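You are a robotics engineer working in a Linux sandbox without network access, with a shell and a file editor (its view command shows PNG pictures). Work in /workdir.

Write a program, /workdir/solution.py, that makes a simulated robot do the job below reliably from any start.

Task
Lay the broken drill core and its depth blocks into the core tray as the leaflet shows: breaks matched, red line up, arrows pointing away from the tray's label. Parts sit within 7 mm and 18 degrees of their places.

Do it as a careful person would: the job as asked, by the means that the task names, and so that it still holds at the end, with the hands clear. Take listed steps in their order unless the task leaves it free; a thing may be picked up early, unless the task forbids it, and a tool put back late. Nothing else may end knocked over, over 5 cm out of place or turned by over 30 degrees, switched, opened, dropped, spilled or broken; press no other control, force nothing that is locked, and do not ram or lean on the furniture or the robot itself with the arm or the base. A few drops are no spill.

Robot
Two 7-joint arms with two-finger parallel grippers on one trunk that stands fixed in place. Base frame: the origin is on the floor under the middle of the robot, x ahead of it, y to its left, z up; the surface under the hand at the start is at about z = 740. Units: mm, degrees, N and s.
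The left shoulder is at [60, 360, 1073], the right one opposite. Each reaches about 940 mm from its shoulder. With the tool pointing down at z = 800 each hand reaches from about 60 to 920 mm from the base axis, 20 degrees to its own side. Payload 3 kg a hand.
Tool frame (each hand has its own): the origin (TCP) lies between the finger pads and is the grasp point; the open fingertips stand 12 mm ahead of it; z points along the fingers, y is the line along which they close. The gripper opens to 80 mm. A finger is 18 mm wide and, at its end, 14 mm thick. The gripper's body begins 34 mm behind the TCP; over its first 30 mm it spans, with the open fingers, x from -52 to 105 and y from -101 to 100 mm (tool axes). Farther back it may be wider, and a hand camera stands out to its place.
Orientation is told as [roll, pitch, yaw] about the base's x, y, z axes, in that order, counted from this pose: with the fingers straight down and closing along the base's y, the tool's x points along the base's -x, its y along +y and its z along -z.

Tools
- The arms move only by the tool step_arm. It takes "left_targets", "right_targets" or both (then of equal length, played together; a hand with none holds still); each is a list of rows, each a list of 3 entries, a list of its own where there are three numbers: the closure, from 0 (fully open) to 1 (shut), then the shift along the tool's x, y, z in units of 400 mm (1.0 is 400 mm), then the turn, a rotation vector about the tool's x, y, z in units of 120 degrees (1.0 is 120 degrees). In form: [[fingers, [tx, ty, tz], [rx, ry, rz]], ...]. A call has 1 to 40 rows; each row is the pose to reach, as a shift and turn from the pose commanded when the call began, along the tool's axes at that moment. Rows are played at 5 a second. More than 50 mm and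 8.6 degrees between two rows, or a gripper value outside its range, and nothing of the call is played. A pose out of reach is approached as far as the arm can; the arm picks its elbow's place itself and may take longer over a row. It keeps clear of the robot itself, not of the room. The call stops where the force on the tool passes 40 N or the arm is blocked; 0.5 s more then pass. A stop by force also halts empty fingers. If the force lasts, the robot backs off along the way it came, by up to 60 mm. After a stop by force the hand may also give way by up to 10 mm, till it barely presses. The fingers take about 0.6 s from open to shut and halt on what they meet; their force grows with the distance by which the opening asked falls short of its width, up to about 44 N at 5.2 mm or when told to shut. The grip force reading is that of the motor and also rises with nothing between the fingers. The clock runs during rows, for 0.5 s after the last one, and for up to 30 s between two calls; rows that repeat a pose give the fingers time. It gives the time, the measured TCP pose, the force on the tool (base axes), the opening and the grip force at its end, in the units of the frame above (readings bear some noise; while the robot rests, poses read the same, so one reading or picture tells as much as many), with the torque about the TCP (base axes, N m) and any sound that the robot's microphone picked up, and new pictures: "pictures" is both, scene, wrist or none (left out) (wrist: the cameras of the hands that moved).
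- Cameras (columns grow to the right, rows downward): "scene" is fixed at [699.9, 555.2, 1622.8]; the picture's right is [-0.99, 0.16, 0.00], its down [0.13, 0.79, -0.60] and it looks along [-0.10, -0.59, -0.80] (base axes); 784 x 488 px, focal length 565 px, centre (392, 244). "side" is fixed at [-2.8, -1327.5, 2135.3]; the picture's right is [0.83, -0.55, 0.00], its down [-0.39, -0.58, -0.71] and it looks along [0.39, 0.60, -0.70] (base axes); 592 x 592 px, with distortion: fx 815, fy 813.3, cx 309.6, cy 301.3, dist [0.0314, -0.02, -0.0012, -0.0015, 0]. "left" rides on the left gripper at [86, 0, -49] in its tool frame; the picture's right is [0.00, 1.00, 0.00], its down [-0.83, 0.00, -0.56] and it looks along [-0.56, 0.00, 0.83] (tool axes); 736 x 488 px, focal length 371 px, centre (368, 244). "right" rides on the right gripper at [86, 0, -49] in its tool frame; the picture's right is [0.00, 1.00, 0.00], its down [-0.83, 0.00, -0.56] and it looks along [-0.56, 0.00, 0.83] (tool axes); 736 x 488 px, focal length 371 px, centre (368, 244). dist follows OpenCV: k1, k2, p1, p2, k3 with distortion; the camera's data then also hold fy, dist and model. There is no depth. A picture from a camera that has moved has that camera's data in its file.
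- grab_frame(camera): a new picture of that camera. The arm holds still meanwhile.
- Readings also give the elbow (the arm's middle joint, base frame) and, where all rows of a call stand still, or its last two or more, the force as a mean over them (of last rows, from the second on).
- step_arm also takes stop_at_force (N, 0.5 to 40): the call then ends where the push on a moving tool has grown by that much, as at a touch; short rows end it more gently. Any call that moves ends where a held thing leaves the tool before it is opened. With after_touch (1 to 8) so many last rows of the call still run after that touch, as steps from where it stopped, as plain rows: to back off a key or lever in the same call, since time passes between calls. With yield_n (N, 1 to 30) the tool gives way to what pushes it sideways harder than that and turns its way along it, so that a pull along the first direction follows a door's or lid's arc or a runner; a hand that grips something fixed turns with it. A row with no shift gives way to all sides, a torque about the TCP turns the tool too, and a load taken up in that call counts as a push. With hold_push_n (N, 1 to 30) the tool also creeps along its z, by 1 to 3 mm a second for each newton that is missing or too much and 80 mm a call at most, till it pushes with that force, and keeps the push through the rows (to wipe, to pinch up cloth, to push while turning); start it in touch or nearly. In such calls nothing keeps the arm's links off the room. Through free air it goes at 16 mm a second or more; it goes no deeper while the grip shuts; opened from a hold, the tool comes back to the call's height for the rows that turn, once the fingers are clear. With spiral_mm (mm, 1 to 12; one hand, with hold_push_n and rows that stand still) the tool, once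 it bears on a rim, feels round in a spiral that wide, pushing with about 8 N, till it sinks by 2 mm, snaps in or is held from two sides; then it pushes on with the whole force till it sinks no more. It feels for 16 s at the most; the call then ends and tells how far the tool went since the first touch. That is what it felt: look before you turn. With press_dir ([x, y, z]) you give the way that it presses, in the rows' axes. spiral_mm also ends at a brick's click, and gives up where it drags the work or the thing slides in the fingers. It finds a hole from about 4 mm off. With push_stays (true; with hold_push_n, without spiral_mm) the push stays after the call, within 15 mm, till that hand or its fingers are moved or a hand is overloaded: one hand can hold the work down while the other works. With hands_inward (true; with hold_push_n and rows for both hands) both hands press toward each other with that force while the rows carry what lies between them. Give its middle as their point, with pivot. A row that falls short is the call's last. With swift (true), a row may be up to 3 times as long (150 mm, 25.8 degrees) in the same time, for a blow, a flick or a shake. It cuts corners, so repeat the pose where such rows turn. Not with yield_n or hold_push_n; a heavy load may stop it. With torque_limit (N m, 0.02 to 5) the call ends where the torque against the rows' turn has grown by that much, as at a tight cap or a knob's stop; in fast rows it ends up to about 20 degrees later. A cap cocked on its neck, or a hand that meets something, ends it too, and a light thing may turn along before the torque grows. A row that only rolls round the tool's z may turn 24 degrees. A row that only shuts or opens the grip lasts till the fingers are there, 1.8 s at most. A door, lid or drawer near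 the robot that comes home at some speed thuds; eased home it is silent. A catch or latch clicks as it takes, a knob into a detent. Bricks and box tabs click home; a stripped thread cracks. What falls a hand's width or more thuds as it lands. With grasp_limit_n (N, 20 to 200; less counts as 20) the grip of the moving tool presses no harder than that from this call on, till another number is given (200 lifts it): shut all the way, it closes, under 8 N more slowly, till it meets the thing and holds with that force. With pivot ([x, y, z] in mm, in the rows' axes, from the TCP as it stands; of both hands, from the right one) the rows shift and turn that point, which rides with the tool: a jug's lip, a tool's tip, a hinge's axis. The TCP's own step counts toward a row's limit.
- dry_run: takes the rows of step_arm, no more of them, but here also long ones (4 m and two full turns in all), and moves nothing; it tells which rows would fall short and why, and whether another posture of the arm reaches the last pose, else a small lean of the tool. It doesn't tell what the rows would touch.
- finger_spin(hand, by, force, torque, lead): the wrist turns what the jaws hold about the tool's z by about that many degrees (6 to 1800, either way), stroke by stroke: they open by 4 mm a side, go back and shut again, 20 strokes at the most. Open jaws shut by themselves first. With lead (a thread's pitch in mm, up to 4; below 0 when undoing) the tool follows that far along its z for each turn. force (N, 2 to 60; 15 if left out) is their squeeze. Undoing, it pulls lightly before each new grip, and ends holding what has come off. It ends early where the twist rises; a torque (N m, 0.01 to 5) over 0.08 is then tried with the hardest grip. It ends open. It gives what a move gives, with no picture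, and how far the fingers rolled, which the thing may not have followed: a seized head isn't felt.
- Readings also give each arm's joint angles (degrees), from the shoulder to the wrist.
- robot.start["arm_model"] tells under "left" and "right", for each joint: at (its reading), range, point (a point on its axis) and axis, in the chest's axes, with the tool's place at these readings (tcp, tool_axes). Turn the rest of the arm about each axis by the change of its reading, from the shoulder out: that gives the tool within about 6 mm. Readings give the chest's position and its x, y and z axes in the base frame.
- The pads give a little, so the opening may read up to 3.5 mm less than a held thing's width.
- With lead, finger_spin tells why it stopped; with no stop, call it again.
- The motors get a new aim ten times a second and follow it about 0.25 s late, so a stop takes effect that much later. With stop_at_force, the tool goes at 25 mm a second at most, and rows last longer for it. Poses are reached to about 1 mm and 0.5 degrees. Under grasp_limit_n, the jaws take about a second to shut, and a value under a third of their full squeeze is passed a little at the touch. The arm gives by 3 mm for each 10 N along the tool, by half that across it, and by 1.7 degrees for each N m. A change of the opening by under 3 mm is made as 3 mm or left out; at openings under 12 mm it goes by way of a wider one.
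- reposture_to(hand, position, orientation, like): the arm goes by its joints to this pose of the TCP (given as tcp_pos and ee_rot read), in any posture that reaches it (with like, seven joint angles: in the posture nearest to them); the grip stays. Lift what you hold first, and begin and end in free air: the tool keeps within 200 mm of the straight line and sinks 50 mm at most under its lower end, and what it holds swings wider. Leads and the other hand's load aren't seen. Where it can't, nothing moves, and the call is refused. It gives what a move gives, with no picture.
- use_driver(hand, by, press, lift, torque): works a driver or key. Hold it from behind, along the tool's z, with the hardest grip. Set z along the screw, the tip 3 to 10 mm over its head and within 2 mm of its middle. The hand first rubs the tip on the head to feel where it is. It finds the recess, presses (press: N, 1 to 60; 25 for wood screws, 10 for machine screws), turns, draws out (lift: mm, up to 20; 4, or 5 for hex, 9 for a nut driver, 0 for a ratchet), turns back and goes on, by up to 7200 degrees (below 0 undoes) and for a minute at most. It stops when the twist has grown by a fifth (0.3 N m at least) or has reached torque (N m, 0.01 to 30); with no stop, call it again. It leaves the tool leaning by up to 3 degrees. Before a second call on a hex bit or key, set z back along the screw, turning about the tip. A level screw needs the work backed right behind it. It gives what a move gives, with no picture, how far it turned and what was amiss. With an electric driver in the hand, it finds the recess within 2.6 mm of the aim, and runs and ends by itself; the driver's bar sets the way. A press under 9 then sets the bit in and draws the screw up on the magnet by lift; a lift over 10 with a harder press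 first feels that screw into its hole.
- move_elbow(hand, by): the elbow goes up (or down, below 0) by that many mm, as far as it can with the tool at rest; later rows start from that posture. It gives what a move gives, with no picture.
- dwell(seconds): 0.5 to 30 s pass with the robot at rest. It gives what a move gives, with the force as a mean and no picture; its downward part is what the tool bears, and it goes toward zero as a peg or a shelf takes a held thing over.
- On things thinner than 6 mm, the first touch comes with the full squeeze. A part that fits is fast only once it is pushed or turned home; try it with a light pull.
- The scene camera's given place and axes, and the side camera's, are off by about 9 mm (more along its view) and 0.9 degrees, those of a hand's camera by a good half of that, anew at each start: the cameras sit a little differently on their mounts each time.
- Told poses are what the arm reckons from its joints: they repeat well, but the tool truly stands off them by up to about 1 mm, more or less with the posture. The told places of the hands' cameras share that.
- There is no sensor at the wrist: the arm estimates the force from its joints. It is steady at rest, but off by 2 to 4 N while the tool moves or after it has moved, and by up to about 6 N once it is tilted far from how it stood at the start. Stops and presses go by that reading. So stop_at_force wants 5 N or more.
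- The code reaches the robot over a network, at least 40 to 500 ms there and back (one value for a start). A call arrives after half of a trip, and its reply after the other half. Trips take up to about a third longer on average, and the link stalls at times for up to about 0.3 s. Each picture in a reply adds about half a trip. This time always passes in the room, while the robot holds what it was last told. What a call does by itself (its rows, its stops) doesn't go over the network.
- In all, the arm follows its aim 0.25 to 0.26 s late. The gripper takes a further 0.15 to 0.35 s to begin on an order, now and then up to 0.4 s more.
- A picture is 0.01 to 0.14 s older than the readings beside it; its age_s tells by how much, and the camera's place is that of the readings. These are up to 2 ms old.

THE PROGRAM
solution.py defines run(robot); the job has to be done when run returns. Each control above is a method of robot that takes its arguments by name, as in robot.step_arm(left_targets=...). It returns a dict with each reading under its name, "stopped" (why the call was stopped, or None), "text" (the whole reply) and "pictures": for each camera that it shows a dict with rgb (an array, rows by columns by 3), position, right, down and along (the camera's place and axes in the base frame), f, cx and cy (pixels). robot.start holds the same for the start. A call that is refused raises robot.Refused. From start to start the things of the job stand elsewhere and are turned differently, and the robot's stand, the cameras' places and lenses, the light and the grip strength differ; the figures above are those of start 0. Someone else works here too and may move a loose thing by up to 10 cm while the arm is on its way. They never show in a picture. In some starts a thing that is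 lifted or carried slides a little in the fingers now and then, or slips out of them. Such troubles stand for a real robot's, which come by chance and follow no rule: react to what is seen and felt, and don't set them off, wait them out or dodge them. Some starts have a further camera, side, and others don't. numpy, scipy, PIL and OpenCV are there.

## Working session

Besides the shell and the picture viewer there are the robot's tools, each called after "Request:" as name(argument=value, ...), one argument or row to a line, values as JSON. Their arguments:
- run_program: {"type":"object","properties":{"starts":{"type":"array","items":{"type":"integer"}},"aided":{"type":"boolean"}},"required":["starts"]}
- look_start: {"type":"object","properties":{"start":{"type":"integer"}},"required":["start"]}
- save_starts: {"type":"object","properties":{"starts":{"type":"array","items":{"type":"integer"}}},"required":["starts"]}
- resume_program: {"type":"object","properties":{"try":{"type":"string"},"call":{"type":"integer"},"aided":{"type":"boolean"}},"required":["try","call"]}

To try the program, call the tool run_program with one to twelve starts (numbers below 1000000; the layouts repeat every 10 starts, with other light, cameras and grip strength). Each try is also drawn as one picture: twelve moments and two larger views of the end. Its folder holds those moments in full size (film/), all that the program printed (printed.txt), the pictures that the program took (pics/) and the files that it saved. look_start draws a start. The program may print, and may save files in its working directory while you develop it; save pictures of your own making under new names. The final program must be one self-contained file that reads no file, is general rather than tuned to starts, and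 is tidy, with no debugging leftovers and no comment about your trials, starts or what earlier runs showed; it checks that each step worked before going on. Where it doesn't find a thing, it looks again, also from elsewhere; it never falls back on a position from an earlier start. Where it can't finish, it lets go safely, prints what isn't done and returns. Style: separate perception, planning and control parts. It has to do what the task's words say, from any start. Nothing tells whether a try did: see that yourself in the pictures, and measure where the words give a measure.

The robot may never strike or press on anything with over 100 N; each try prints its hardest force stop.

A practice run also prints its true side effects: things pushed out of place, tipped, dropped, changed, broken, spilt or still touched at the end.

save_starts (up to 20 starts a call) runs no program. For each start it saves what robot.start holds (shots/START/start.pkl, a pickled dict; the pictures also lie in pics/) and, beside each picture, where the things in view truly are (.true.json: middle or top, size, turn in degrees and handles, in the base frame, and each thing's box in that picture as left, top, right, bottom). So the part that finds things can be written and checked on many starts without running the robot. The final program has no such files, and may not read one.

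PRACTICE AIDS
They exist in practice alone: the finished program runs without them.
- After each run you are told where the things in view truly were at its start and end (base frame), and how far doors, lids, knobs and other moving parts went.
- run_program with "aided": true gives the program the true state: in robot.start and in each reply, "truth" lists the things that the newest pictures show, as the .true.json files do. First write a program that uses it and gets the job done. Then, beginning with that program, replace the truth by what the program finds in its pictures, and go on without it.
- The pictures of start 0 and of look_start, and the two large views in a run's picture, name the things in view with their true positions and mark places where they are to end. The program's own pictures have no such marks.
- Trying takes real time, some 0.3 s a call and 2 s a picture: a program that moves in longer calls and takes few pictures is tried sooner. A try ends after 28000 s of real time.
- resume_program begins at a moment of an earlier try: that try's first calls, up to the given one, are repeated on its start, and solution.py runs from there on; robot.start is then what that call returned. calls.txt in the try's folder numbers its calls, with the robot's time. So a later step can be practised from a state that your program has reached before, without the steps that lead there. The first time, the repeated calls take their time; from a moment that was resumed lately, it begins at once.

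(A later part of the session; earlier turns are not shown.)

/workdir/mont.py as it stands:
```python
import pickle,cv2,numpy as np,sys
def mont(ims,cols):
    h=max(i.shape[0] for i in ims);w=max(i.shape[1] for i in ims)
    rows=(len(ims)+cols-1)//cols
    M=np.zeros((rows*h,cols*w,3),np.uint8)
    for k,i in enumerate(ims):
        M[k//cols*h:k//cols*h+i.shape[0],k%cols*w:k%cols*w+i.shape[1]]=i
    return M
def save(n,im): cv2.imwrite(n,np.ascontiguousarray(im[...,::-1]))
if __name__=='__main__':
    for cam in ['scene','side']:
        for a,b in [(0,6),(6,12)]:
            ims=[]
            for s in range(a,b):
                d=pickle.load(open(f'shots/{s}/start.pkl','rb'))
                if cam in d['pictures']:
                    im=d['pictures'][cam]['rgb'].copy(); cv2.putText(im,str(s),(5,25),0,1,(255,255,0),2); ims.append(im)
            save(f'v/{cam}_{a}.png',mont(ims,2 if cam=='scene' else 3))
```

```bash
cd /workdir; ls; wc -l src/*.py dev.py; cat src/a_model.py
```

```text
colstat.py
dev.py
fit_tray.py
lib0.py
mont.py
o0.txt
o1.txt
pics
runs
shots
solution.py
src
start0
t1.py
t10.py
t11.py
t2.py
t3.py
t4.py
t5.py
t6.py
t7.py
t8.py
t9.py
v
  296 src/a_model.py
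  240 src/b_percept.py
   57 src/base0.py
  236 src/c_find.py
   27 src/collect.py
  142 src/d_scene.py
  267 src/e_plan.py
   32 src/test1.py
   40 dev.py
 1337 total
"""Lay a broken drill core and its depth blocks into the core tray, as the leaflet shows.

Models      the shapes of the parts, the tray, the racks and the hand, and the leaflet's plan.
Perception  calibrates the hand cameras on the tray and fits those shapes to the pictures.
Planning    picks arm, grasp and, where needed, a spot to set a part down and take it anew.
Control     moves the arms, and checks each step by sight and by feel before the next.

Lengths are in mm, angles in degrees; poses are 4 x 4 matrices in the base frame.
"""
import functools
import itertools
from collections import namedtuple

import cv2
import numpy as np
from scipy import ndimage, optimize
from scipy.spatial import cKDTree
from scipy.spatial.transform import Rotation

# ======================================================================================
# Geometry
# ======================================================================================

X, Y, Z = np.eye(3)


def pose(position=(0, 0, 0), yaw=0.0, pitch=0.0, roll=0.0):
    cy, cp, cr = np.cos(np.radians([yaw, pitch, roll]))
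    sy, sp, sr = np.sin(np.radians([yaw, pitch, roll]))
    return np.array([[cy * cp, cy * sp * sr - sy * cr, cy * sp * cr + sy * sr, position[0]],
                     [sy * cp, sy * sp * sr + cy * cr, sy * sp * cr - cy * sr, position[1]],
                     [-sp, cp * sr, cp * cr, position[2]],
                     [0.0, 0.0, 0.0, 1.0]])


def moved(frame, shift=(0, 0, 0), turn=None):
    """The frame shifted, and turned about its own origin; both are given in base axes."""
    result = frame.copy()
    result[..., :3, 3] += shift
    if turn is not None:
        result[..., :3, :3] = cv2.Rodrigues(np.radians(turn))[0] @ frame[..., :3, :3]
    return result


def apply(frame, points):
    """Points of a frame (or of each in a stack of frames) in the frame's parent."""
    if frame.ndim == 2:
        return np.asarray(points) @ frame[:3, :3].T + frame[:3, 3]
    return np.asarray(points) @ frame[:, :3, :3].transpose(0, 2, 1) + frame[:, None, :3, 3]


def local(frame, points):
    return (np.asarray(points) - frame[:3, 3]) @ frame[:3, :3]


def inverse(frame):
    return np.linalg.inv(frame)


def norm(vectors):
    return np.linalg.norm(vectors, axis=-1)


def unit(vectors):
    return vectors / np.maximum(norm(vectors), 1e-9)[..., None]


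def turn_of(frame):
    return Rotation.from_matrix(frame[..., :3, :3]).as_rotvec(degrees=True)


def angles_of(frame):
    """Yaw, pitch and roll, as pose() takes them."""
    return np.degrees([np.arctan2(frame[1, 0], frame[0, 0]), -np.arcsin(np.clip(frame[2, 0], -1, 1)),
                       np.arctan2(frame[2, 1], frame[2, 2])])


def wrapped(angle):
    return (angle + 180.0) % 360.0 - 180.0


def grid(*axes):
    return np.stack(np.meshgrid(*axes, indexing="ij"), axis=-1).astype(float)


# ======================================================================================
# Models
# ======================================================================================

def edge_points(start, end, outward, spacing):
    """Rows of (point, direction, outward normal) along a straight edge."""
    start, end = np.asarray(start, float), np.asarray(end, float)
    count = max(1, round(norm(end - start) / spacing))
    rows = np.empty((count, 3, 3))
    rows[:, 0] = start + np.outer((np.arange(count) + 0.5) / count, end - start)
    rows[:, 1], rows[:, 2] = unit(end - start), outward
    return rows


class Prism:
    """An anticlockwise (y, z) profile drawn out along x, between the faces x = end + y tan(slant)."""
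    CELL, BORDER = 0.5, 24

    def __init__(self, profile, ends, slants=(0, 0), spacing=4.0, smooth=False):
        self.profile, self.ends = np.array(profile, float), np.array(ends, float)
        self.slopes = np.tan(np.radians(slants))
        rims = [np.column_stack([end + slope * self.profile[:, 0], self.profile])
                for end, slope in zip(self.ends, self.slopes)]
        self.corners = np.concatenate(rims)
        self.faces = unit(np.array([[-1, self.slopes[0], 0], [1, -self.slopes[1], 0]]))
        sides = np.roll(self.profile, -1, axis=0) - self.profile
        normals = unit(np.column_stack([np.zeros(len(sides)), sides[:, 1], -sides[:, 0]]))
        edges = [edge_points(rim[i - 1], rim[i], normals[i - 1] + face, spacing)
                 for rim, face in zip(rims, self.faces) for i in range(len(rim))]
        if not smooth:
            edges += [edge_points(rims[0][i], rims[1][i], normals[i - 1] + normals[i], spacing)
                      for i in range(len(normals))]
        self.edges = np.concatenate(edges)
        self.origin = self.profile.min(axis=0) - self.BORDER
        cells = grid(*(np.arange(low, high + self.BORDER, self.CELL)
                       for low, high in zip(self.origin, self.profile.max(axis=0))))
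        outline = self.profile.astype(np.float32)
        self.section = -np.array([[cv2.pointPolygonTest(outline, cell, True) for cell in row]
                                  for row in cells.tolist()])

    def distance(self, points):
        """Signed distance of points from the surface, below 0 inside."""
        cells = (points[..., 1:] - self.origin) / self.CELL
        inside = np.clip(cells, 0, np.array(self.section.shape) - 1)
        across = ndimage.map_coordinates(self.section, np.moveaxis(inside, -1, 0), order=1)
        across += np.abs(cells - inside).max(axis=-1) * self.CELL
        along = (points @ self.faces.T - self.ends * self.faces[:, 0]).max(axis=-1)
        return np.where((across > 0) & (along > 0), np.hypot(across, along), np.maximum(across, along))


class Shape:
    """A rigid thing of one colour, put together from prisms."""
    mark_edges = np.empty((0, 3, 3))

    def __init__(self, colour, *prisms):
        self.colour, self.prisms = colour, prisms
        self.corners = np.concatenate([prism.corners for prism in prisms])
        self.low, self.high = self.corners.min(axis=0), self.corners.max(axis=0)

    def distance(self, points, limit):
        """Signed distance of points in the shape's frame, told up to a limit."""
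        result = np.full(points.shape[:-1], float(limit))
        near = ((points > self.low - limit) & (points < self.high + limit)).all(axis=-1)
        if near.any():
            result[near] = np.min([prism.distance(points[near]) for prism in self.prisms], axis=0).clip(max=limit)
        return result

    def edges(self, eye):
        return np.concatenate([prism.edges for prism in self.prisms])


class Core(Shape):
    """A piece of core. Its arrow points along x and its red line faces z. It rests on one of its facets."""
    RADIUS, FACET = 18.0, 18
    LINE, ARROW_FOOT, ARROW_TIP, ARROW_WIDTH = 1.5, -7.0, 9.5, 8.0
    alike = [pose()]
    rests = [pose((0, 0, 18), roll=roll) for roll in range(-180, 180, FACET)]
    outlines = [pose((0, 0, 18))]

    def __init__(self, colour, length, slants):
        around = np.radians(np.arange(0, 360, 10))
        ring = self.RADIUS * np.column_stack([np.cos(around), np.sin(around)])
        super().__init__(colour, Prism(ring, (-length / 2, length / 2), slants, smooth=True))
        self.length = length
        self.skin = np.concatenate([self.corners[:36:3] * (1 - t) + self.corners[36::3] * t
                                    for t in np.linspace(0, 1, 7)])
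        end, taper = length / 2 - 3, self.ARROW_WIDTH / (self.ARROW_TIP - self.ARROW_FOOT)
        half = [(-end, self.LINE), (self.ARROW_FOOT, self.LINE), (self.ARROW_FOOT, self.ARROW_WIDTH),
                (self.ARROW_TIP - self.LINE / taper, self.LINE), (end, self.LINE)]
        self.mark_edges = np.concatenate([
            edge_points((x0, side * y0, 0), (x1, side * y1, 0),
                        unit(np.array([y0 - y1, side * (x1 - x0), 0])), 4.0 if y0 == y1 else 1.5)
            for (x0, y0), (x1, y1) in zip(half, half[1:]) for side in (1, -1)])
        top = grid(np.arange(-end, end, 1.5), np.arange(-6, 7, 1.5), [0]).reshape(-1, 3)
        spread = np.where(top[:, 0] > self.ARROW_FOOT, (self.ARROW_TIP - top[:, 0]) * taper, 0)
        self.mark = top[np.abs(top[:, 1]) < np.maximum(spread, 1)]
        for points in (self.mark, self.mark_edges[:, 0]):
            points[:, 2] = np.sqrt((self.RADIUS + 0.4) ** 2 - points[:, 1] ** 2)

    def edges(self, eye):
        towards = np.arctan2(eye[2], eye[1])
        aside = np.arccos(self.RADIUS / max(norm(eye[1:]), self.RADIUS))
        prism, flanks = self.prisms[0], []
        for angle in (towards - aside, towards + aside):
            normal = np.array([0, np.cos(angle), np.sin(angle)])
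            start, end = (self.RADIUS * normal + x * X for x in prism.ends + prism.slopes * self.RADIUS * normal[1])
            flanks.append(edge_points(start, end, normal, 3.0))
        return np.concatenate([prism.edges] + flanks)


class Block(Shape):
    """A depth block: thin along x, with its lower corners cut to fit a channel. Both faces bear the depth."""
    length, alike = 20.0, [pose(), pose(yaw=180)]
    rests = [pose((0, 0, 20)), pose((0, 0, 20), roll=180), pose((0, 0, 10), pitch=90), pose((0, 0, 10), pitch=-90),
             pose((0, 0, 18.5), roll=90), pose((0, 0, 18.5), roll=-90)]
    outlines = rests[:3] + rests[4:5]

    def __init__(self, colour):
        profile = [(-7.5, -20), (7.5, -20), (18.3, -9), (18.3, 20), (-18.3, 20), (-18.3, -9)]
        super().__init__(colour, Prism(profile, (-9.8, 9.8), spacing=3.0))
        self.skin = np.concatenate([self.corners, self.prisms[0].edges[::3, 0]])


def box(low, high, spacing=8.0):
    return Prism([low[1:], (high[1], low[2]), high[1:], (low[1], high[2])], (low[0], high[0]), spacing=spacing)


def channelled(half_length, half_width, pitch, floor, rim=()):
    """A board with three channels along x. rim is the outer end of its top's profile."""
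    channel = [(20.5, floor + 12), (8.5, floor), (-8.5, floor), (-20.5, floor + 12)]
    rim = list(rim) or [(half_width, floor + 12)]
    top = [(middle + y, z) for middle in (pitch, 0, -pitch) for y, z in channel]
    profile = [(-half_width, 0), (half_width, 0)] + rim + top + [(-y, z) for y, z in reversed(rim)]
    return Prism(profile, (-half_length, half_length), spacing=14.0)


TABLE_HEIGHT, LEAFLET_HEIGHT, LEAFLET_SLOPE = 740.0, 290.0, 60.0

# The tray's frame lies on the table under its middle; x points away from the label.
TRAY_END, TRAY_PITCH, TRAY_FLOOR = 154.5, 58.0, 5.0
TRAY = Shape("tray", channelled(TRAY_END, 91, TRAY_PITCH, TRAY_FLOOR, [(91, 19.5), (87, 19.5), (87, 17)]),
             box((-TRAY_END - 5, -91, 0), (-TRAY_END, 91, 32), 5), box((TRAY_END, -91, 0), (TRAY_END + 5, 91, 32), 5))
LABEL = Shape("pale", box((-185, -91, 0), (-TRAY_END - 5, 91, 5)))
RACK_END, RACK_PITCH, RACK_FLOOR = 112.5, 68.0, 8.0
RACK = Shape("wood", channelled(RACK_END, 102, RACK_PITCH, RACK_FLOOR))

# The leaflet's steps: one channel each, filled from the label on. A part is given with the
# x of its middle in the tray; a core with its length and its breaks' slants.
LEAFLET = [
    (TRAY_PITCH, [("yellow depth block", -142.5, Block("yellow")),
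                  ("short laterite piece", -103.0, Core("laterite", 56.5, (0, 20))),
                  ("long laterite piece", -30.6, Core("laterite", 83.0, (20, -15))),
                  ("short sandstone piece", 38.0, Core("sandstone", 48.7, (-15, 25))),
                  ("long sandstone piece", 108.2, Core("sandstone", 86.5, (25, 0)))]),
    (0.0, [("green depth block", -142.5, Block("green")),
           ("long marl piece", -88.7, Core("marl", 84.2, (0, -24))),
           ("short marl piece", -17.5, Core("marl", 52.5, (-24, 14))),
           ("long limestone piece", 52.1, Core("pale", 80.5, (14, -20))),
           ("short limestone piece", 123.4, Core("pale", 56.5, (-20, 0)))]),
    (-TRAY_PITCH, [("red depth block", -142.5, Block("red")),
                   ("short basalt piece", -105.4, Core("basalt", 50.7, (0, 18))),
                   ("long basalt piece", -39.3, Core("basalt", 76.4, (18, -25))),
                   ("short granite piece", 25.8, Core("granite", 48.4, (-25, -8))),
                   ("long granite piece", 91.5, Core("granite", 76.6, (-8, 0))),
                   ("white depth block", 141.8, Block("pale"))]),
]


def box_skin(low, high, spacing):
    points = grid(*(np.linspace(a, b, int(np.ceil((b - a) / spacing)) + 1) for a, b in zip(low, high))).reshape(-1, 3)
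    return points[((points == low) | (points == high)).any(axis=1)]


# The robot. A finger's boxes are given from its pad outward, all in the tool's frame.
SIDES = {"left": 1, "right": -1}
SHOULDERS = {side: np.array([60.0, 360.0 * sign, 1073.0]) for side, sign in SIDES.items()}
UPPER_ARM, FOREARM, WRIST_BEHIND, WRIST_ASIDE = 326.6, 392.8, 207.0, 88.0
FINGERS_DOWN = np.diag([-1.0, 1.0, -1.0, 1.0])
WIDE_OPEN, PAD_AHEAD, PAD_HALF_WIDTH = 80.0, 12.0, 9.0
FINGER = [box_skin((-9, 0, -7), (9, 15, 12), 5), box_skin((-10, 4, -20), (10, 21, -12), 10),
          box_skin((-11, 10, -34), (11, 27, -26), 11)]
HAND = np.concatenate([box_skin((-23, -102, -100), (23, 102, -34), 12), box_skin((-32, -45, -126), (32, 45, -50), 16),
                       box_skin((-53, -16, -85), (107, 16, -38), 16)])


def finger_points(opening):
    """Points on each of the two fingers."""
    finger = np.concatenate(FINGER) + opening / 2 * Y
    return np.array([finger, finger * [1, -1, 1]])


def tool_pose(position, yaw=0.0, pitch=0.0):
    return pose(position, yaw, pitch) @ FINGERS_DOWN


class Thing:
    """A shape, and where it was last seen (None where that isn't known)."""

    def __init__(self, shape, frame=None):
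        self.shape, self.pose = shape, frame

    def distance(self, points, limit):
        return self.shape.distance(local(self.pose, points), limit)


class Part(Thing):
    """A thing with a place in the tray's frame."""

    def __init__(self, name, shape, place):
        super().__init__(shape)
        self.name, self.place, self.held = name, place, False
```

```bash
cd /workdir; cat src/b_percept.py; cat dev.py
```

```text
# ======================================================================================
# Perception: pictures and colours
# ======================================================================================

# log(red / green), log(blue / green) and log brightness, less the table's: mean, then spread.
# Things that take on their surroundings' tint in shade have a second entry for that.
COLOURS = {
    "table": [((-0.003, 0.005, 0.05), (0.018, 0.026, 0.25)), ((0.008, -0.015, -0.55), (0.017, 0.024, 0.3))],
    "pale": [((-0.052, 0.097, 0.2), (0.02, 0.028, 0.3)), ((-0.036, 0.066, -0.4), (0.02, 0.028, 0.25))],
    "tray": [((-0.166, 0.24, 0.15), (0.022, 0.028, 0.28)), ((-0.155, 0.235, -0.5), (0.03, 0.04, 0.3))],
    "wood": [((0.135, -0.105, -0.2), (0.032, 0.042, 0.3)), ((0.2, -0.18, -0.85), (0.05, 0.06, 0.35))],
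    "laterite": [((0.41, -0.27, -0.45), (0.05, 0.07, 0.33))],
    "sandstone": [((0.077, -0.185, -0.12), (0.022, 0.032, 0.33))],
    "marl": [((-0.168, -0.04, -0.38), (0.03, 0.04, 0.35))],
    "basalt": [((-0.063, 0.178, -0.75), (0.028, 0.033, 0.3))],
    "granite": [((0.2, 0.06, -0.2), (0.04, 0.035, 0.33))],
    "yellow": [((0.125, -1.03, -0.2), (0.05, 0.25, 0.35))],
    "green": [((-0.65, -0.235, -0.55), (0.16, 0.07, 0.35))],
    "red": [((0.85, 0.06, -0.45), (0.17, 0.1, 0.35))],
}


def log_colours(rgb, blur):
    logs = np.log(cv2.GaussianBlur(rgb.astype(np.float32), (0, 0), blur) + 4)
    return np.dstack([logs[..., 0] - logs[..., 1], logs[..., 2] - logs[..., 1], logs.mean(axis=2)])


def likelihood(values, mean, spread):
    squares = np.square((values - np.float32(mean)) / np.float32(spread)) @ np.ones(3, np.float32)
    return np.exp(-0.5 * np.minimum(squares, 80)) / float(np.prod(spread))


def sample(image, pixels):
    """The image's values at pixel places given in any array shape; 0 outside it."""
    count = pixels.size // 2
    rows = np.zeros((count // 64 + 1, 64, 2), np.float32)
    rows.reshape(-1, 2)[:count] = pixels.reshape(-1, 2)
    values = cv2.remap(image, rows, None, cv2.INTER_LINEAR).reshape((-1,) + image.shape[2:])
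    return values[:count].reshape(pixels.shape[:-1] + image.shape[2:])


class Camera:
    """What is learnt of a hand camera: how it sits off its told pose, and how the table looks in it."""

    def __init__(self):
        self.mount, self.table_colour = pose(), None


class Picture:
    """A hand camera's picture. covers are the corner sets of what rides with the hand and blocks the view."""

    def __init__(self, shot, camera, covers):
        self.rgb, self.camera, self.covers = shot["rgb"], camera, covers
        self.focal, self.centre = shot["f"], np.array([shot["cx"], shot["cy"]]) - 0.5
        self.told = pose(shot["position"])
        self.told[:3, :3] = Rotation.from_matrix(
            np.column_stack([shot["right"], shot["down"], shot["along"]])).as_matrix()
        self._shares = self._colours = None
        self.locate()

    def locate(self):
        """Takes over the camera's calibration."""
        self.pose = self.told @ self.camera.mount
        self.eye = self.pose[:3, 3]
        self.open = 1 - cv2.dilate(self.mask(self.covers), np.ones((9, 9)))

    def project(self, points):
        seen = local(self.pose, points)
        pixels = self.focal * seen[..., :2] / np.maximum(seen[..., 2:], 1.0) + self.centre
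        return np.where(seen[..., 2:] > 0, pixels, 1e3 * seen[..., :2]).clip(-2e4, 2e4)

    def mask(self, corner_sets):
        """1 where any of these convex bodies shows."""
        image = np.zeros(self.rgb.shape[:2], np.float32)
        for corners in corner_sets:
            if (local(self.pose, corners)[:, 2] > 0).all():
                cv2.fillConvexPoly(image, cv2.convexHull(self.project(corners).round().astype(np.int32)), 1)
        return image

    def shows(self, points):
        return sample(self.open, self.project(points)) > 0.99

    @property
    def colours(self):
        if self._colours is None:
            self._colours = log_colours(self.rgb, 0.6) * np.float32([3, 3, 1])
        return self._colours

    def share(self, colour):
        """For each pixel, how likely it is to show this colour."""
        if self._shares is None:
            values = log_colours(self.rgb, 1.0) - np.float32(self.camera.table_colour)
            odds = {name: sum(likelihood(values, *entry) for entry in entries) for name, entries in COLOURS.items()}
            total = sum(odds.values()) + 0.3
            self._shares = {name: (odd / total).astype(np.float16) for name, odd in odds.items()}
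        if self._shares[colour].dtype != np.float32:
            self._shares[colour] = self._shares[colour].astype(np.float32)
        return self._shares[colour]

    def body(self, shape):
        """For each pixel, how likely it is to show a thing like this, with its red mark if it has one."""
        if not len(shape.mark_edges):
            return self.share(shape.colour)
        key = "marked " + shape.colour
        own = self.share(shape.colour)
        if key not in self._shares:
            marked = own + np.minimum(self.share("red"), cv2.dilate(own, np.ones((51, 51))))
            self._shares[key] = cv2.morphologyEx(marked, cv2.MORPH_CLOSE, np.ones((7, 7)))
        return self._shares[key]

    def ground(self):
        """For each pixel, how likely it is to show something that parts lie on."""
        return self.share("table") + self.share("wood") + self.share("tray")


def seen_share(pictures, images, points):
    """The mean of the images at these points, over the pictures that show them."""
    total = count = 0.0
    for picture, image in zip(pictures, images):
        pixels = picture.project(points)
        weight = sample(picture.open, pixels)
        total, count = total + weight * sample(image, pixels), count + weight
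    return total / np.maximum(count, 0.5)


# ======================================================================================
# Perception: fitting a shape to the edges in pictures
# ======================================================================================

Edges = namedtuple("Edges", "points normals targets weights")
Fit = namedtuple("Fit", "pose score count")
RAY_STEPS = np.r_[-40:-5:6, -3, -1.5, 1.5, 3, 5:30:3, 30:110:6]


def find_edges(picture, shape, frame, others, reach):
    """For each visible point on the shape's edges, the likeliest edge within reach pixels of it."""
    eye = local(frame, picture.eye)
    rows = np.concatenate([shape.edges(eye), shape.mark_edges])
    painted = np.arange(len(rows)) >= len(rows) - len(shape.mark_edges)
    keep = picture.shows(apply(frame, rows[:, 0])) & ~(painted & (unit(eye - rows[:, 0])[:, 2] < 0.2))
    rows, painted = rows[keep], painted[keep]
    rays = rows[:, None, 0] + unit(eye - rows[:, 0])[:, None] * RAY_STEPS[:, None]
    inside = shape.distance(rays, 1.0) < -0.15
    crease = inside[:, RAY_STEPS < 0].any(axis=1)
    keep = ~inside[:, RAY_STEPS > 0].any(axis=1)
    ahead = apply(frame, rays[:, RAY_STEPS > 0])
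    for other in others:
        keep &= other.distance(ahead, 1.0).min(axis=1) > 0.1
    if keep.sum() < 5:
        return None
    rows, painted, crease = rows[keep], painted[keep, None], crease[keep, None]

    pixels = picture.project(apply(frame, rows[:, 0]))
    along, outward = (picture.project(apply(frame, rows[:, 0] + 0.2 * rows[:, i])) - pixels for i in (1, 2))
    along = unit(along)
    normals = along[:, ::-1] * [1, -1]
    normals *= np.where((normals * outward).sum(axis=1) < 0, -1, 1)[:, None]
    offsets = np.arange(-round(reach) - 3, round(reach) + 3.1, 0.5)
    lines = pixels[:, None] + normals[:, None] * offsets[:, None]
    strips = np.stack([lines + step * along[:, None] for step in (-1.5, 0, 1.5)])
    colours, body, red, shown = (sample(image, strips).mean(axis=0) for image in (
        picture.colours, picture.body(shape), picture.share("red"), picture.open))

    before, after = slice(1, -11), slice(11, -1)
    expected = np.where(painted, (0.15 + red[:, 3:-9]) * (1 - red[:, after]),
                        np.where(crease, (0.1 + body[:, before]) * body[:, after],
                                 (0.1 + body[:, before]) * (1 - 0.75 * body[:, after])))
    step = colours[:, 8:-4] - colours[:, 4:-8]
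    strength = np.where(painted, np.maximum(-step[..., 0], 0), norm(step))
    if len(shape.mark_edges):
        strength *= np.where(crease & ~painted, 1 - np.maximum(red[:, 3:-9], red[:, 9:-3]), 1)
    offsets = offsets[6:-6]
    merit = expected * np.tanh(strength / 0.2) * np.exp(-0.5 * (offsets / reach) ** 2)
    merit *= (np.minimum(shown[:, before], shown[:, after]) > 0.99) & (strength > 0.04)
    peaks = (strength[:, 1:-1] >= strength[:, :-2]) & (strength[:, 1:-1] > strength[:, 2:])
    merit = merit[:, 1:-1] * peaks
    best = merit.argmax(axis=1) + 1
    low, top, high = (strength[np.arange(len(best)), best + i] for i in (-1, 0, 1))
    found = offsets[best] + np.clip(0.25 * (high - low) / np.maximum(2 * top - low - high, 1e-6), -0.25, 0.25)
    return Edges(rows[:, 0], normals, pixels + normals * found[:, None], np.minimum(3 * merit.max(axis=1), 1))


def edge_errors(picture, frame, edges):
    """The edges' errors in pixels, and how they grow with a step of the shape and of the camera's mount."""
    points = apply(frame, edges.points)
    errors = ((picture.project(points) - edges.targets) * edges.normals).sum(axis=1)
    seen = local(picture.pose, points)
    slope = np.column_stack([edges.normals, -(edges.normals * seen[:, :2]).sum(axis=1) / seen[:, 2]])
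    slope *= picture.focal / seen[:, 2:]
    in_base = slope @ picture.pose[:3, :3].T
    return (errors, np.hstack([in_base, np.radians(np.cross(points - frame[:3, 3], in_base))]),
            -np.hstack([slope, np.radians(np.cross(seen, slope))]))


def fit(pictures, shape, guess, others=(), reaches=(5, 3, 1.5, 1), slack=(10, 10, 10, 20, 20, 20), axes=None,
        cameras=()):
    """Moves a shape from a guess until its edges lie on those in the pictures.

    reaches are the search widths of the rounds in mm. slack is how far the guess may be off, along and
    about its own axes or the given ones. The mounts of the given cameras are adjusted along with the shape.
    """
    frame, score, count = guess, 0.0, 0
    others = [other for other in others if other.distance(guess[None, :3, 3], 200)[0] < norm(shape.high) + 110]
    own_axes = np.kron(np.eye(2), (guess if axes is None else axes)[:3, :3].T) / np.array(slack)[:, None]
    for reach in reaches:
        found = []
        for picture in pictures:
            pixels = max(2.0, reach * picture.focal / norm(picture.eye - frame[:3, 3]))
            edges = find_edges(picture, shape, frame, others, pixels)
            if edges:
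                found.append((picture, edges, pixels))
        if not found:
            return Fit(guess, 0.0, 0)
        for tolerance in (1.0, 0.5, 0.3):
            matrix = np.zeros((6 + 6 * len(cameras),) * 2)
            vector = np.zeros(len(matrix))
            matrix[:6, :6] = own_axes.T @ own_axes
            vector[:6] = matrix[:6, :6] @ np.r_[(frame - guess)[:3, 3], turn_of(frame @ inverse(guess))]
            for i, camera in enumerate(cameras):
                span, firmness = slice(6 + 6 * i, 12 + 6 * i), 1 / np.square([5, 5, 8, 0.6, 0.6, 0.6])
                matrix[span, span] = np.diag(firmness)
                vector[span] = firmness * np.r_[camera.mount[:3, 3], turn_of(camera.mount)]
            hits = []
            for picture, edges, pixels in found:
                errors, by_shape, by_mount = edge_errors(picture, frame, edges)
                slopes = np.hstack([by_shape] + [by_mount * (camera is picture.camera) for camera in cameras])
                weights = 0.3 * edges.weights / (1 + (errors / (tolerance * pixels)) ** 2) ** 2
                matrix += slopes.T @ (weights[:, None] * slopes)
                vector += slopes.T @ (weights * errors)
                hits.append(edges.weights * (np.abs(errors) < 0.6 * pixels))
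            change = -np.linalg.solve(matrix, vector).reshape(-1, 2, 3)
            frame = moved(frame, *change[0])
            for camera, step in zip(cameras, change[1:]):
                camera.mount = camera.mount @ moved(pose(), *step)
            for picture in pictures if cameras else ():
                picture.locate()
            score, count = np.concatenate(hits).mean(), sum(map(len, hits))
    return Fit(frame, score, count)
import os
os.environ['OMP_NUM_THREADS']='1';os.environ['OPENBLAS_NUM_THREADS']='1'
import glob,pickle,re,time,sys
from mont import mont,save
for f in sorted(glob.glob('/workdir/src/[a-z]_*.py')): exec(compile(open(f).read(),f,'exec'))
np.set_printoptions(precision=2,suppress=True,linewidth=170)
TR={0:(715,-259),1:(765,-59),2:(715,-109),3:(765,-159),4:(715,-109),5:(715,-259),6:(715,-159),7:(715,-159),8:(715,-59),9:(715,-59)}
def toolof(o,side):
    r,p,y=o[side+'_ee_rot'];return pose(o[side+'_tcp_pos'],y,p,r)@np.diag([-1.,1,-1,1])
def fingers(gap):
    out=[]
    for s in(1,-1):
        out.append(np.array([(x,s*(gap/2+y),z) for x in(-9.5,9.5) for y,z in((0,12.5),(14,12.5),(0,-7),(16,-7))]))
        out.append(np.array([(x,s*(gap/2+y),z) for x in(-11,11) for y,z in((9,-6),(17,-6),(14,-34),(28,-30))]))
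    return out
def picof(o,cams,side=None):
    side=side or o['side'];T=toolof(o,side)
    return Picture(o['pictures'][side],cams[side],[apply(T,c) for c in fingers(o[side+'_finger_gap'])])
def draw(p,items,im=None,others=(),g=1.3,s=1):
    if im is None: im=cv2.resize(np.clip(p.rgb*g,0,255).astype(np.uint8),None,fx=s,fy=s,interpolation=cv2.INTER_CUBIC)
    for sh,T in items:
        e=find_edges(p,sh,T,[o for o in others if o.pose is not T],3)
        if e is None: continue
        for a,w in zip(p.project(apply(T,e.points)),e.weights):
            u,v=((a+.5)*s-.5).round().astype(int);im[max(v,0):v+min(s,2),max(u,0):u+min(s,2)]=(0,255,0) if w>.5 else (255,0,255)
    return im
def load(f):
    d=pickle.load(open(f,'rb'));l,r,T=pickle.load(open(f.replace('out.pkl','cal.pkl'),'rb'))
    cams={k:Camera() for k in('left','right')};cams['left'].__dict__.update(l);cams['right'].__dict__.update(r)
    P=[picof(o,cams) for o in d['out'] if o['tag']!='finger']
    return P,T,TRUTH(int(re.search(r'start(\d+)',f)[1])),cams
def TRUTH(s):
    import json
    T={}
    for st in (s%10,s%10+10):
        for f in sorted(glob.glob(f'/workdir/shots/{st}/pics/*.true.json')):
            for t in json.load(open(f))['things']: T.setdefault(t['name'],t)
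    return T
SETS=[f.replace('cal.pkl','out.pkl') for f in sorted(glob.glob('/workdir/runs/00[56]_*/cal.pkl'))]
SH={n:s for _,r in LEAFLET for n,_,s in r}
```

```bash
cd /workdir; cat src/c_find.py
```

```text
# ======================================================================================
# Perception: finding things
# ======================================================================================

CELL = 4.0
GROUND = grid(np.arange(380, 1040, CELL), np.arange(-1000, 760, CELL), [0])[:, :, 0]


def usual_table_colour(pictures, height):
    """The commonest beige in the pictures at the table's height."""
    points = GROUND[::2, ::2].reshape(-1, 3) + height * Z
    colours = np.concatenate([sample(log_colours(picture.rgb, 1.5), picture.project(points))[picture.shows(points)]
                              for picture in pictures])
    middle = np.array([0.10, -0.19, 4.7])
    for window in (0.1, 0.07, 0.05, 0.04, 0.03):
        near = (norm(colours[:, :2] - middle[:2]) < window) & (np.abs(colours[:, 2] - middle[2]) < 0.7)
        if near.any():
            middle = np.median(colours[near], axis=0)
    return middle


def ground_map(pictures, colour, height):
    """How much of a colour the pictures show at each cell of a level plane."""
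    return seen_share(pictures, [picture.share(colour) for picture in pictures], GROUND + height * Z)


def peaks_of(scores, least, apart):
    """The cells of a map's peaks, best first."""
    scores = scores.copy()
    while scores.max() > least:
        cell = np.unravel_index(scores.argmax(), scores.shape)
        yield cell
        scores[norm(GROUND - GROUND[cell]) < apart] = least


def board_guesses(pictures, shape, height):
    """For each flat thing like the tray that may lie on the table, its rough poses at four quarter turns."""
    shares = ground_map(pictures, shape.colour, height + 14) - ground_map(pictures, "table", height + 14)
    cells = grid(*[np.arange(-54, 55) * CELL] * 2, [0])[:, :, 0]
    scores = []
    for yaw in range(0, 180, 2):
        outside = (np.abs(local(pose(yaw=yaw), cells)) - shape.high)[..., :2].max(axis=-1) - 6
        weights = np.clip(-outside / CELL, -1, 1) * np.clip((24 - outside) / CELL, 0, 1)
        scores.append(cv2.filter2D(shares, -1, weights / weights.clip(0).sum()))
    scores = np.array(scores)
    for peak in peaks_of(scores.max(axis=0), 0.45, 200):
        near = norm(GROUND - GROUND[peak]) < 40
        yaws = 2 * scores[:, peak[0], peak[1]].argmax() + np.arange(0, 360, 90)
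        yield [pose(GROUND[near][scores[yaw % 180 // 2][near].argmax()] + height * Z, yaw) for yaw in yaws]


def spots_like(pictures, shape, height):
    """Places where the pictures show a patch of a part's colour amid the table, a rack or the tray."""
    radii = norm(grid(*[np.arange(-17, 18) * CELL] * 2))
    disc, ring = np.exp(-0.5 * (radii / 11) ** 2), (radii > 45) & (radii < 68)
    points, scores = GROUND + (height + 20) * Z, 0.0
    for picture in pictures:
        pixels = picture.project(points)
        shown = sample(picture.open, pixels) * (unit(picture.eye - points)[..., 2] > 0.42)
        own = shown * sample(picture.body(shape), pixels)
        seen, around, ground = (cv2.filter2D(image, -1, ring / ring.sum())
                                for image in (shown, own, shown * sample(picture.ground(), pixels)))
        seen = np.maximum(seen, 0.3)
        patch = cv2.filter2D(own, -1, disc / disc.sum()) - around / seen
        scores = np.maximum(scores, patch * np.minimum(2 * ground / seen, 1))
    return [points[cell] for cell in itertools.islice(peaks_of(scores, 0.4, 45), 24)]


def overlap(pictures, shape, frame, scale=1.0):
    """The area of a shape's outline in the pictures, in square mm, and how much of it has the shape's colour."""
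    corners, total = apply(frame, shape.corners * scale), np.zeros(2)
    for picture in pictures:
        outline = cv2.convexHull((8 * picture.project(corners)).astype(np.int32))[:, 0]
        low, high = (outline.min(axis=0) // 8).clip(0), (outline.max(axis=0) // 8 + 2).clip(0)
        window = np.s_[low[1]:high[1], low[0]:high[0]]
        if picture.open[window].size:
            mask = cv2.fillConvexPoly(np.zeros_like(picture.open[window]), outline - 8 * low, 1, shift=3)
            mask *= picture.open[window]
            pixel = local(picture.pose, frame[:3, 3])[2] / picture.focal
            total += np.array([mask.sum(), (mask * picture.body(shape)[window]).sum()]) * pixel ** 2
    return total / len(pictures)


def contrast(pictures, shape, frame):
    """How much more of a shape's colour lies within its outline than just outside it, from 0 to 1."""
    inner = overlap(pictures, shape, frame)
    outer = overlap(pictures, shape, frame, 1 + 8 / shape.high) - inner
    return inner[1] / max(inner[0], 200) - outer[1] / max(outer[0], 200)


def match_outline(pictures, shape, frames):
    """Takes the best of some poses, and shifts and turns it until it covers the most of the shape's colour."""
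    def gain(frame):
        return overlap(pictures, shape, frame) @ [-0.5, 1]

    best = max(frames, key=gain)
    most = gain(best)
    axes = [X, Y] + [unit(picture.eye - best[:3, 3]) for picture in pictures[:-1]]
    for size in (8, 4, 2):
        steps = [(sign * size * axis, None) for axis in axes for sign in (1, -1)]
        steps += [(0, sign * 2 * size * Z) for sign in (1, -1)]
        for _ in range(6):
            before = most
            for step in steps:
                trial = moved(best, *step)
                if (value := gain(trial)) > most:
                    best, most = trial, value
            if most == before:
                break
    return best


def match_mark(pictures, shape, frame):
    """Rolls a core's pose until its mark lies on the red in the pictures, or is out of sight if they show none."""
    frames = frame @ np.array([pose((x, 0, 0), roll=roll) for roll in range(-180, 180, 3) for x in (-3, 0, 3)])
    points, scores = apply(frames, shape.mark), 0.0
    for picture in pictures:
        plain = picture.camera.table_colour[0] + COLOURS[shape.colour][0][0][0]
        redness = np.clip((picture.colours[..., 0] / 3 - plain) / 0.4, 0, 1) * picture.body(shape)
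        facing = (unit(picture.eye - frames[:, :3, 3]) * frames[:, :3, 2]).sum(axis=1)
        scores += np.clip(2 * facing, 0, 1) * sample(picture.open * (redness - 0.25), picture.project(points)).mean(1)
        scores -= 0.01 * facing
    return frames[scores.argmax()]


def best_views(pictures, shape, spot):
    """Up to three pictures from different places that show a patch of the shape's colour well."""
    def worth(picture):
        middle, around = (picture.project(spot + size * np.array([X, -X, Y, -Y])) for size in (10, 40))
        own = (sample(picture.body(shape), middle) * sample(picture.open, middle)).mean()
        return (own * (0.2 + sample(picture.open, around).mean())) ** 2 / norm(picture.eye - spot)

    views = []
    for picture in sorted(pictures, key=worth, reverse=True):
        if all(norm(picture.eye - view.eye) > 60 and worth(picture) > 0.15 * worth(view) for view in views):
            views.append(picture)
    return views[:3]


def seen_through(picture, shape, frame):
    """The share of a part's top through which the picture shows the ground; near 0 if the part is there."""
    points = apply(frame, 0.75 * shape.skin)
    pixels = picture.project(points[points[:, 2] >= np.percentile(points[:, 2], 70)])
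    shown, ground, own = (sample(image, pixels) for image in (picture.open, picture.ground(), picture.body(shape)))
    return (shown * np.minimum(ground, 1 - own)).mean()


def fit_part(views, shape, guess, others, **options):
    """Like fit, with a score that also weighs the part's colour and how much of it is in view."""
    frame, score, count = fit(views, shape, guess, others, **options)
    shown = max(view.shows(apply(frame, shape.skin)).mean() for view in views)
    return Fit(frame, score * contrast(views, shape, frame) * np.clip(2 * shown - 0.6, 0, 1), count)


def sighting(pictures, shape, spot, others):
    """The best fit of a part to the patch of colour at a spot."""
    def outline(rest):
        return match_outline(views, shape, [pose(spot, yaw) @ moved(rest, -20 * Z) for yaw in range(0, 360, 20)])

    views = best_views(pictures, shape, spot)
    spot = np.r_[outline(shape.outlines[0])[:2, 3], spot[2]]
    views = best_views(pictures, shape, spot)
    guesses = [guess for guess in map(outline, shape.outlines) if contrast(views, shape, guess) > 0.4]
    if isinstance(shape, Core):
        guesses = [match_mark(views, shape, guess @ pose(yaw=yaw)) for guess in guesses for yaw in (0, 180)]
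        guesses = [match_mark(views, shape, match_outline(views, shape, [guess])) for guess in guesses]
    fits = [fit_part(views, shape, guess, others, reaches=(4, 2.5, 1.5)) for guess in guesses]
    fits = [found for found in fits if all(seen_through(picture, shape, found.pose) < 0.3 for picture in pictures)]
    return max(fits, key=lambda found: found.score, default=Fit(None, 0.0, 0))


def stereo_points(first, second):
    """Points on the textured surfaces in two pictures taken side by side."""
    right = unit(second.eye - first.eye)
    down = unit(np.cross(first.pose[:3, 2], right))
    pixels = grid(*map(np.arange, first.open.shape))[..., ::-1] - first.centre
    rays = pixels @ [right, down] + first.focal * np.cross(right, down)
    greys = [sample(cv2.GaussianBlur(picture.rgb[..., 1], (0, 0), 0.8), picture.project(picture.eye + rays))
             for picture in (first, second)]
    matcher = cv2.StereoSGBM_create(0, 128, 5, 200, 800, disp12MaxDiff=1, uniquenessRatio=20,
                                    speckleWindowSize=150, speckleRange=1, mode=cv2.STEREO_SGBM_MODE_HH)
    disparity = matcher.compute(*(np.pad(grey, ((0, 0), (128, 0))) for grey in greys))[:, 128:] / 16
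    textured = np.abs(cv2.Sobel(cv2.GaussianBlur(np.log(greys[0] + np.float32(30)), (0, 0), 1), -1, 1, 0)) > 0.12
    keep = textured & (800 * disparity > first.focal * norm(second.eye - first.eye))
    points = first.eye + rays[keep] * norm(second.eye - first.eye) / disparity[keep][:, None]
    points = points[::len(points) // 30000 + 1]
    colours = [sample(picture.colours, picture.project(points)) for picture in (first, second)]
    shown = [sample(cv2.erode(picture.open, np.ones((25, 25))), picture.project(points)) for picture in (first, second)]
    return points[(np.minimum(*shown) > 0.99) & (norm(colours[0] - colours[1]) < 0.2)]


def vacant(pictures, points):
    """Which points are in free air for sure, as a picture shows the table or a rack through them."""
    result = np.zeros(points.shape[:-1], bool)
    for picture in pictures:
        ground = cv2.erode(picture.open * (picture.share("table") + picture.share("wood")), np.ones((7, 7)))
        result |= sample(ground, picture.project(points)) > 0.8
    return result


def leaflet_guess(points):
    """A frame on the plane of the leaflet's slope that holds the most points, with y up the slope; or None."""
    frames = np.array([pose(yaw=yaw, roll=LEAFLET_SLOPE) for yaw in range(-150, -29, 2)])
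    depths = frames[:, :3, 2] @ points.T
    counts = ndimage.gaussian_filter1d([np.histogram(row, 600, (-1500, 1500))[0] * 1.0 for row in depths], 2.5)
    turn, step = np.unravel_index(counts.argmax(), counts.shape)
    on = np.abs(depths[turn] - (5 * step - 1500)) < 20
    return moved(frames[turn], np.median(points[on], axis=0)) if on.sum() > 1500 else None


def board_mesh(pictures, guess, height):
    """Moves a plane until all pictures agree about the print on it, and gives a mesh over that board."""
    def plane(step):
        return guess @ pose((0, 0, step[0]), 0, step[1] / 2, step[2])

    def discord(step, blur):
        details = []
        for picture, grey in zip(pictures, greys):
            pixels = picture.project(apply(plane(step), patch))
            slopes = cv2.Sobel(cv2.GaussianBlur(sample(grey, pixels), (0, 0), blur), -1, 0, 1)
            details.append(np.tanh(3 * blur * slopes) * cv2.erode(sample(picture.open, pixels), np.ones((9, 9))))
        return -np.square(sum(details)).sum() / (np.square(details).sum() + 1e-6)

    patch = grid(np.arange(-150, 150, 2.0), np.arange(-90, 50, 2.0), [0])[:, :, 0]
    greys = [picture.colours[..., 2].copy() for picture in pictures]
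    step = min(grid(np.arange(-28, 29, 4), np.arange(-16, 17, 4), [0]).reshape(-1, 3), key=lambda at: discord(at, 3.0))
    for blur in (2.0, 1.0):
        step = optimize.minimize(discord, step, (blur,), "Nelder-Mead", options=dict(
            initial_simplex=step + 2 * blur * np.r_[np.zeros((1, 3)), -np.eye(3)], xatol=0.2, fatol=0.01)).x
    frame = plane(step)
    rise = (np.array([height, height + LEAFLET_HEIGHT]) - frame[2, 3]) / frame[2, 1]
    mesh = apply(frame, grid(np.arange(-450, 450, 3), np.arange(*rise, 3), [0])[:, :, 0])
    runs = ndimage.label(vacant(pictures, mesh[:, 8:40]).mean(axis=1) < 0.6)[0]
    return mesh[runs == max(runs[len(runs) // 2], 1)]
```

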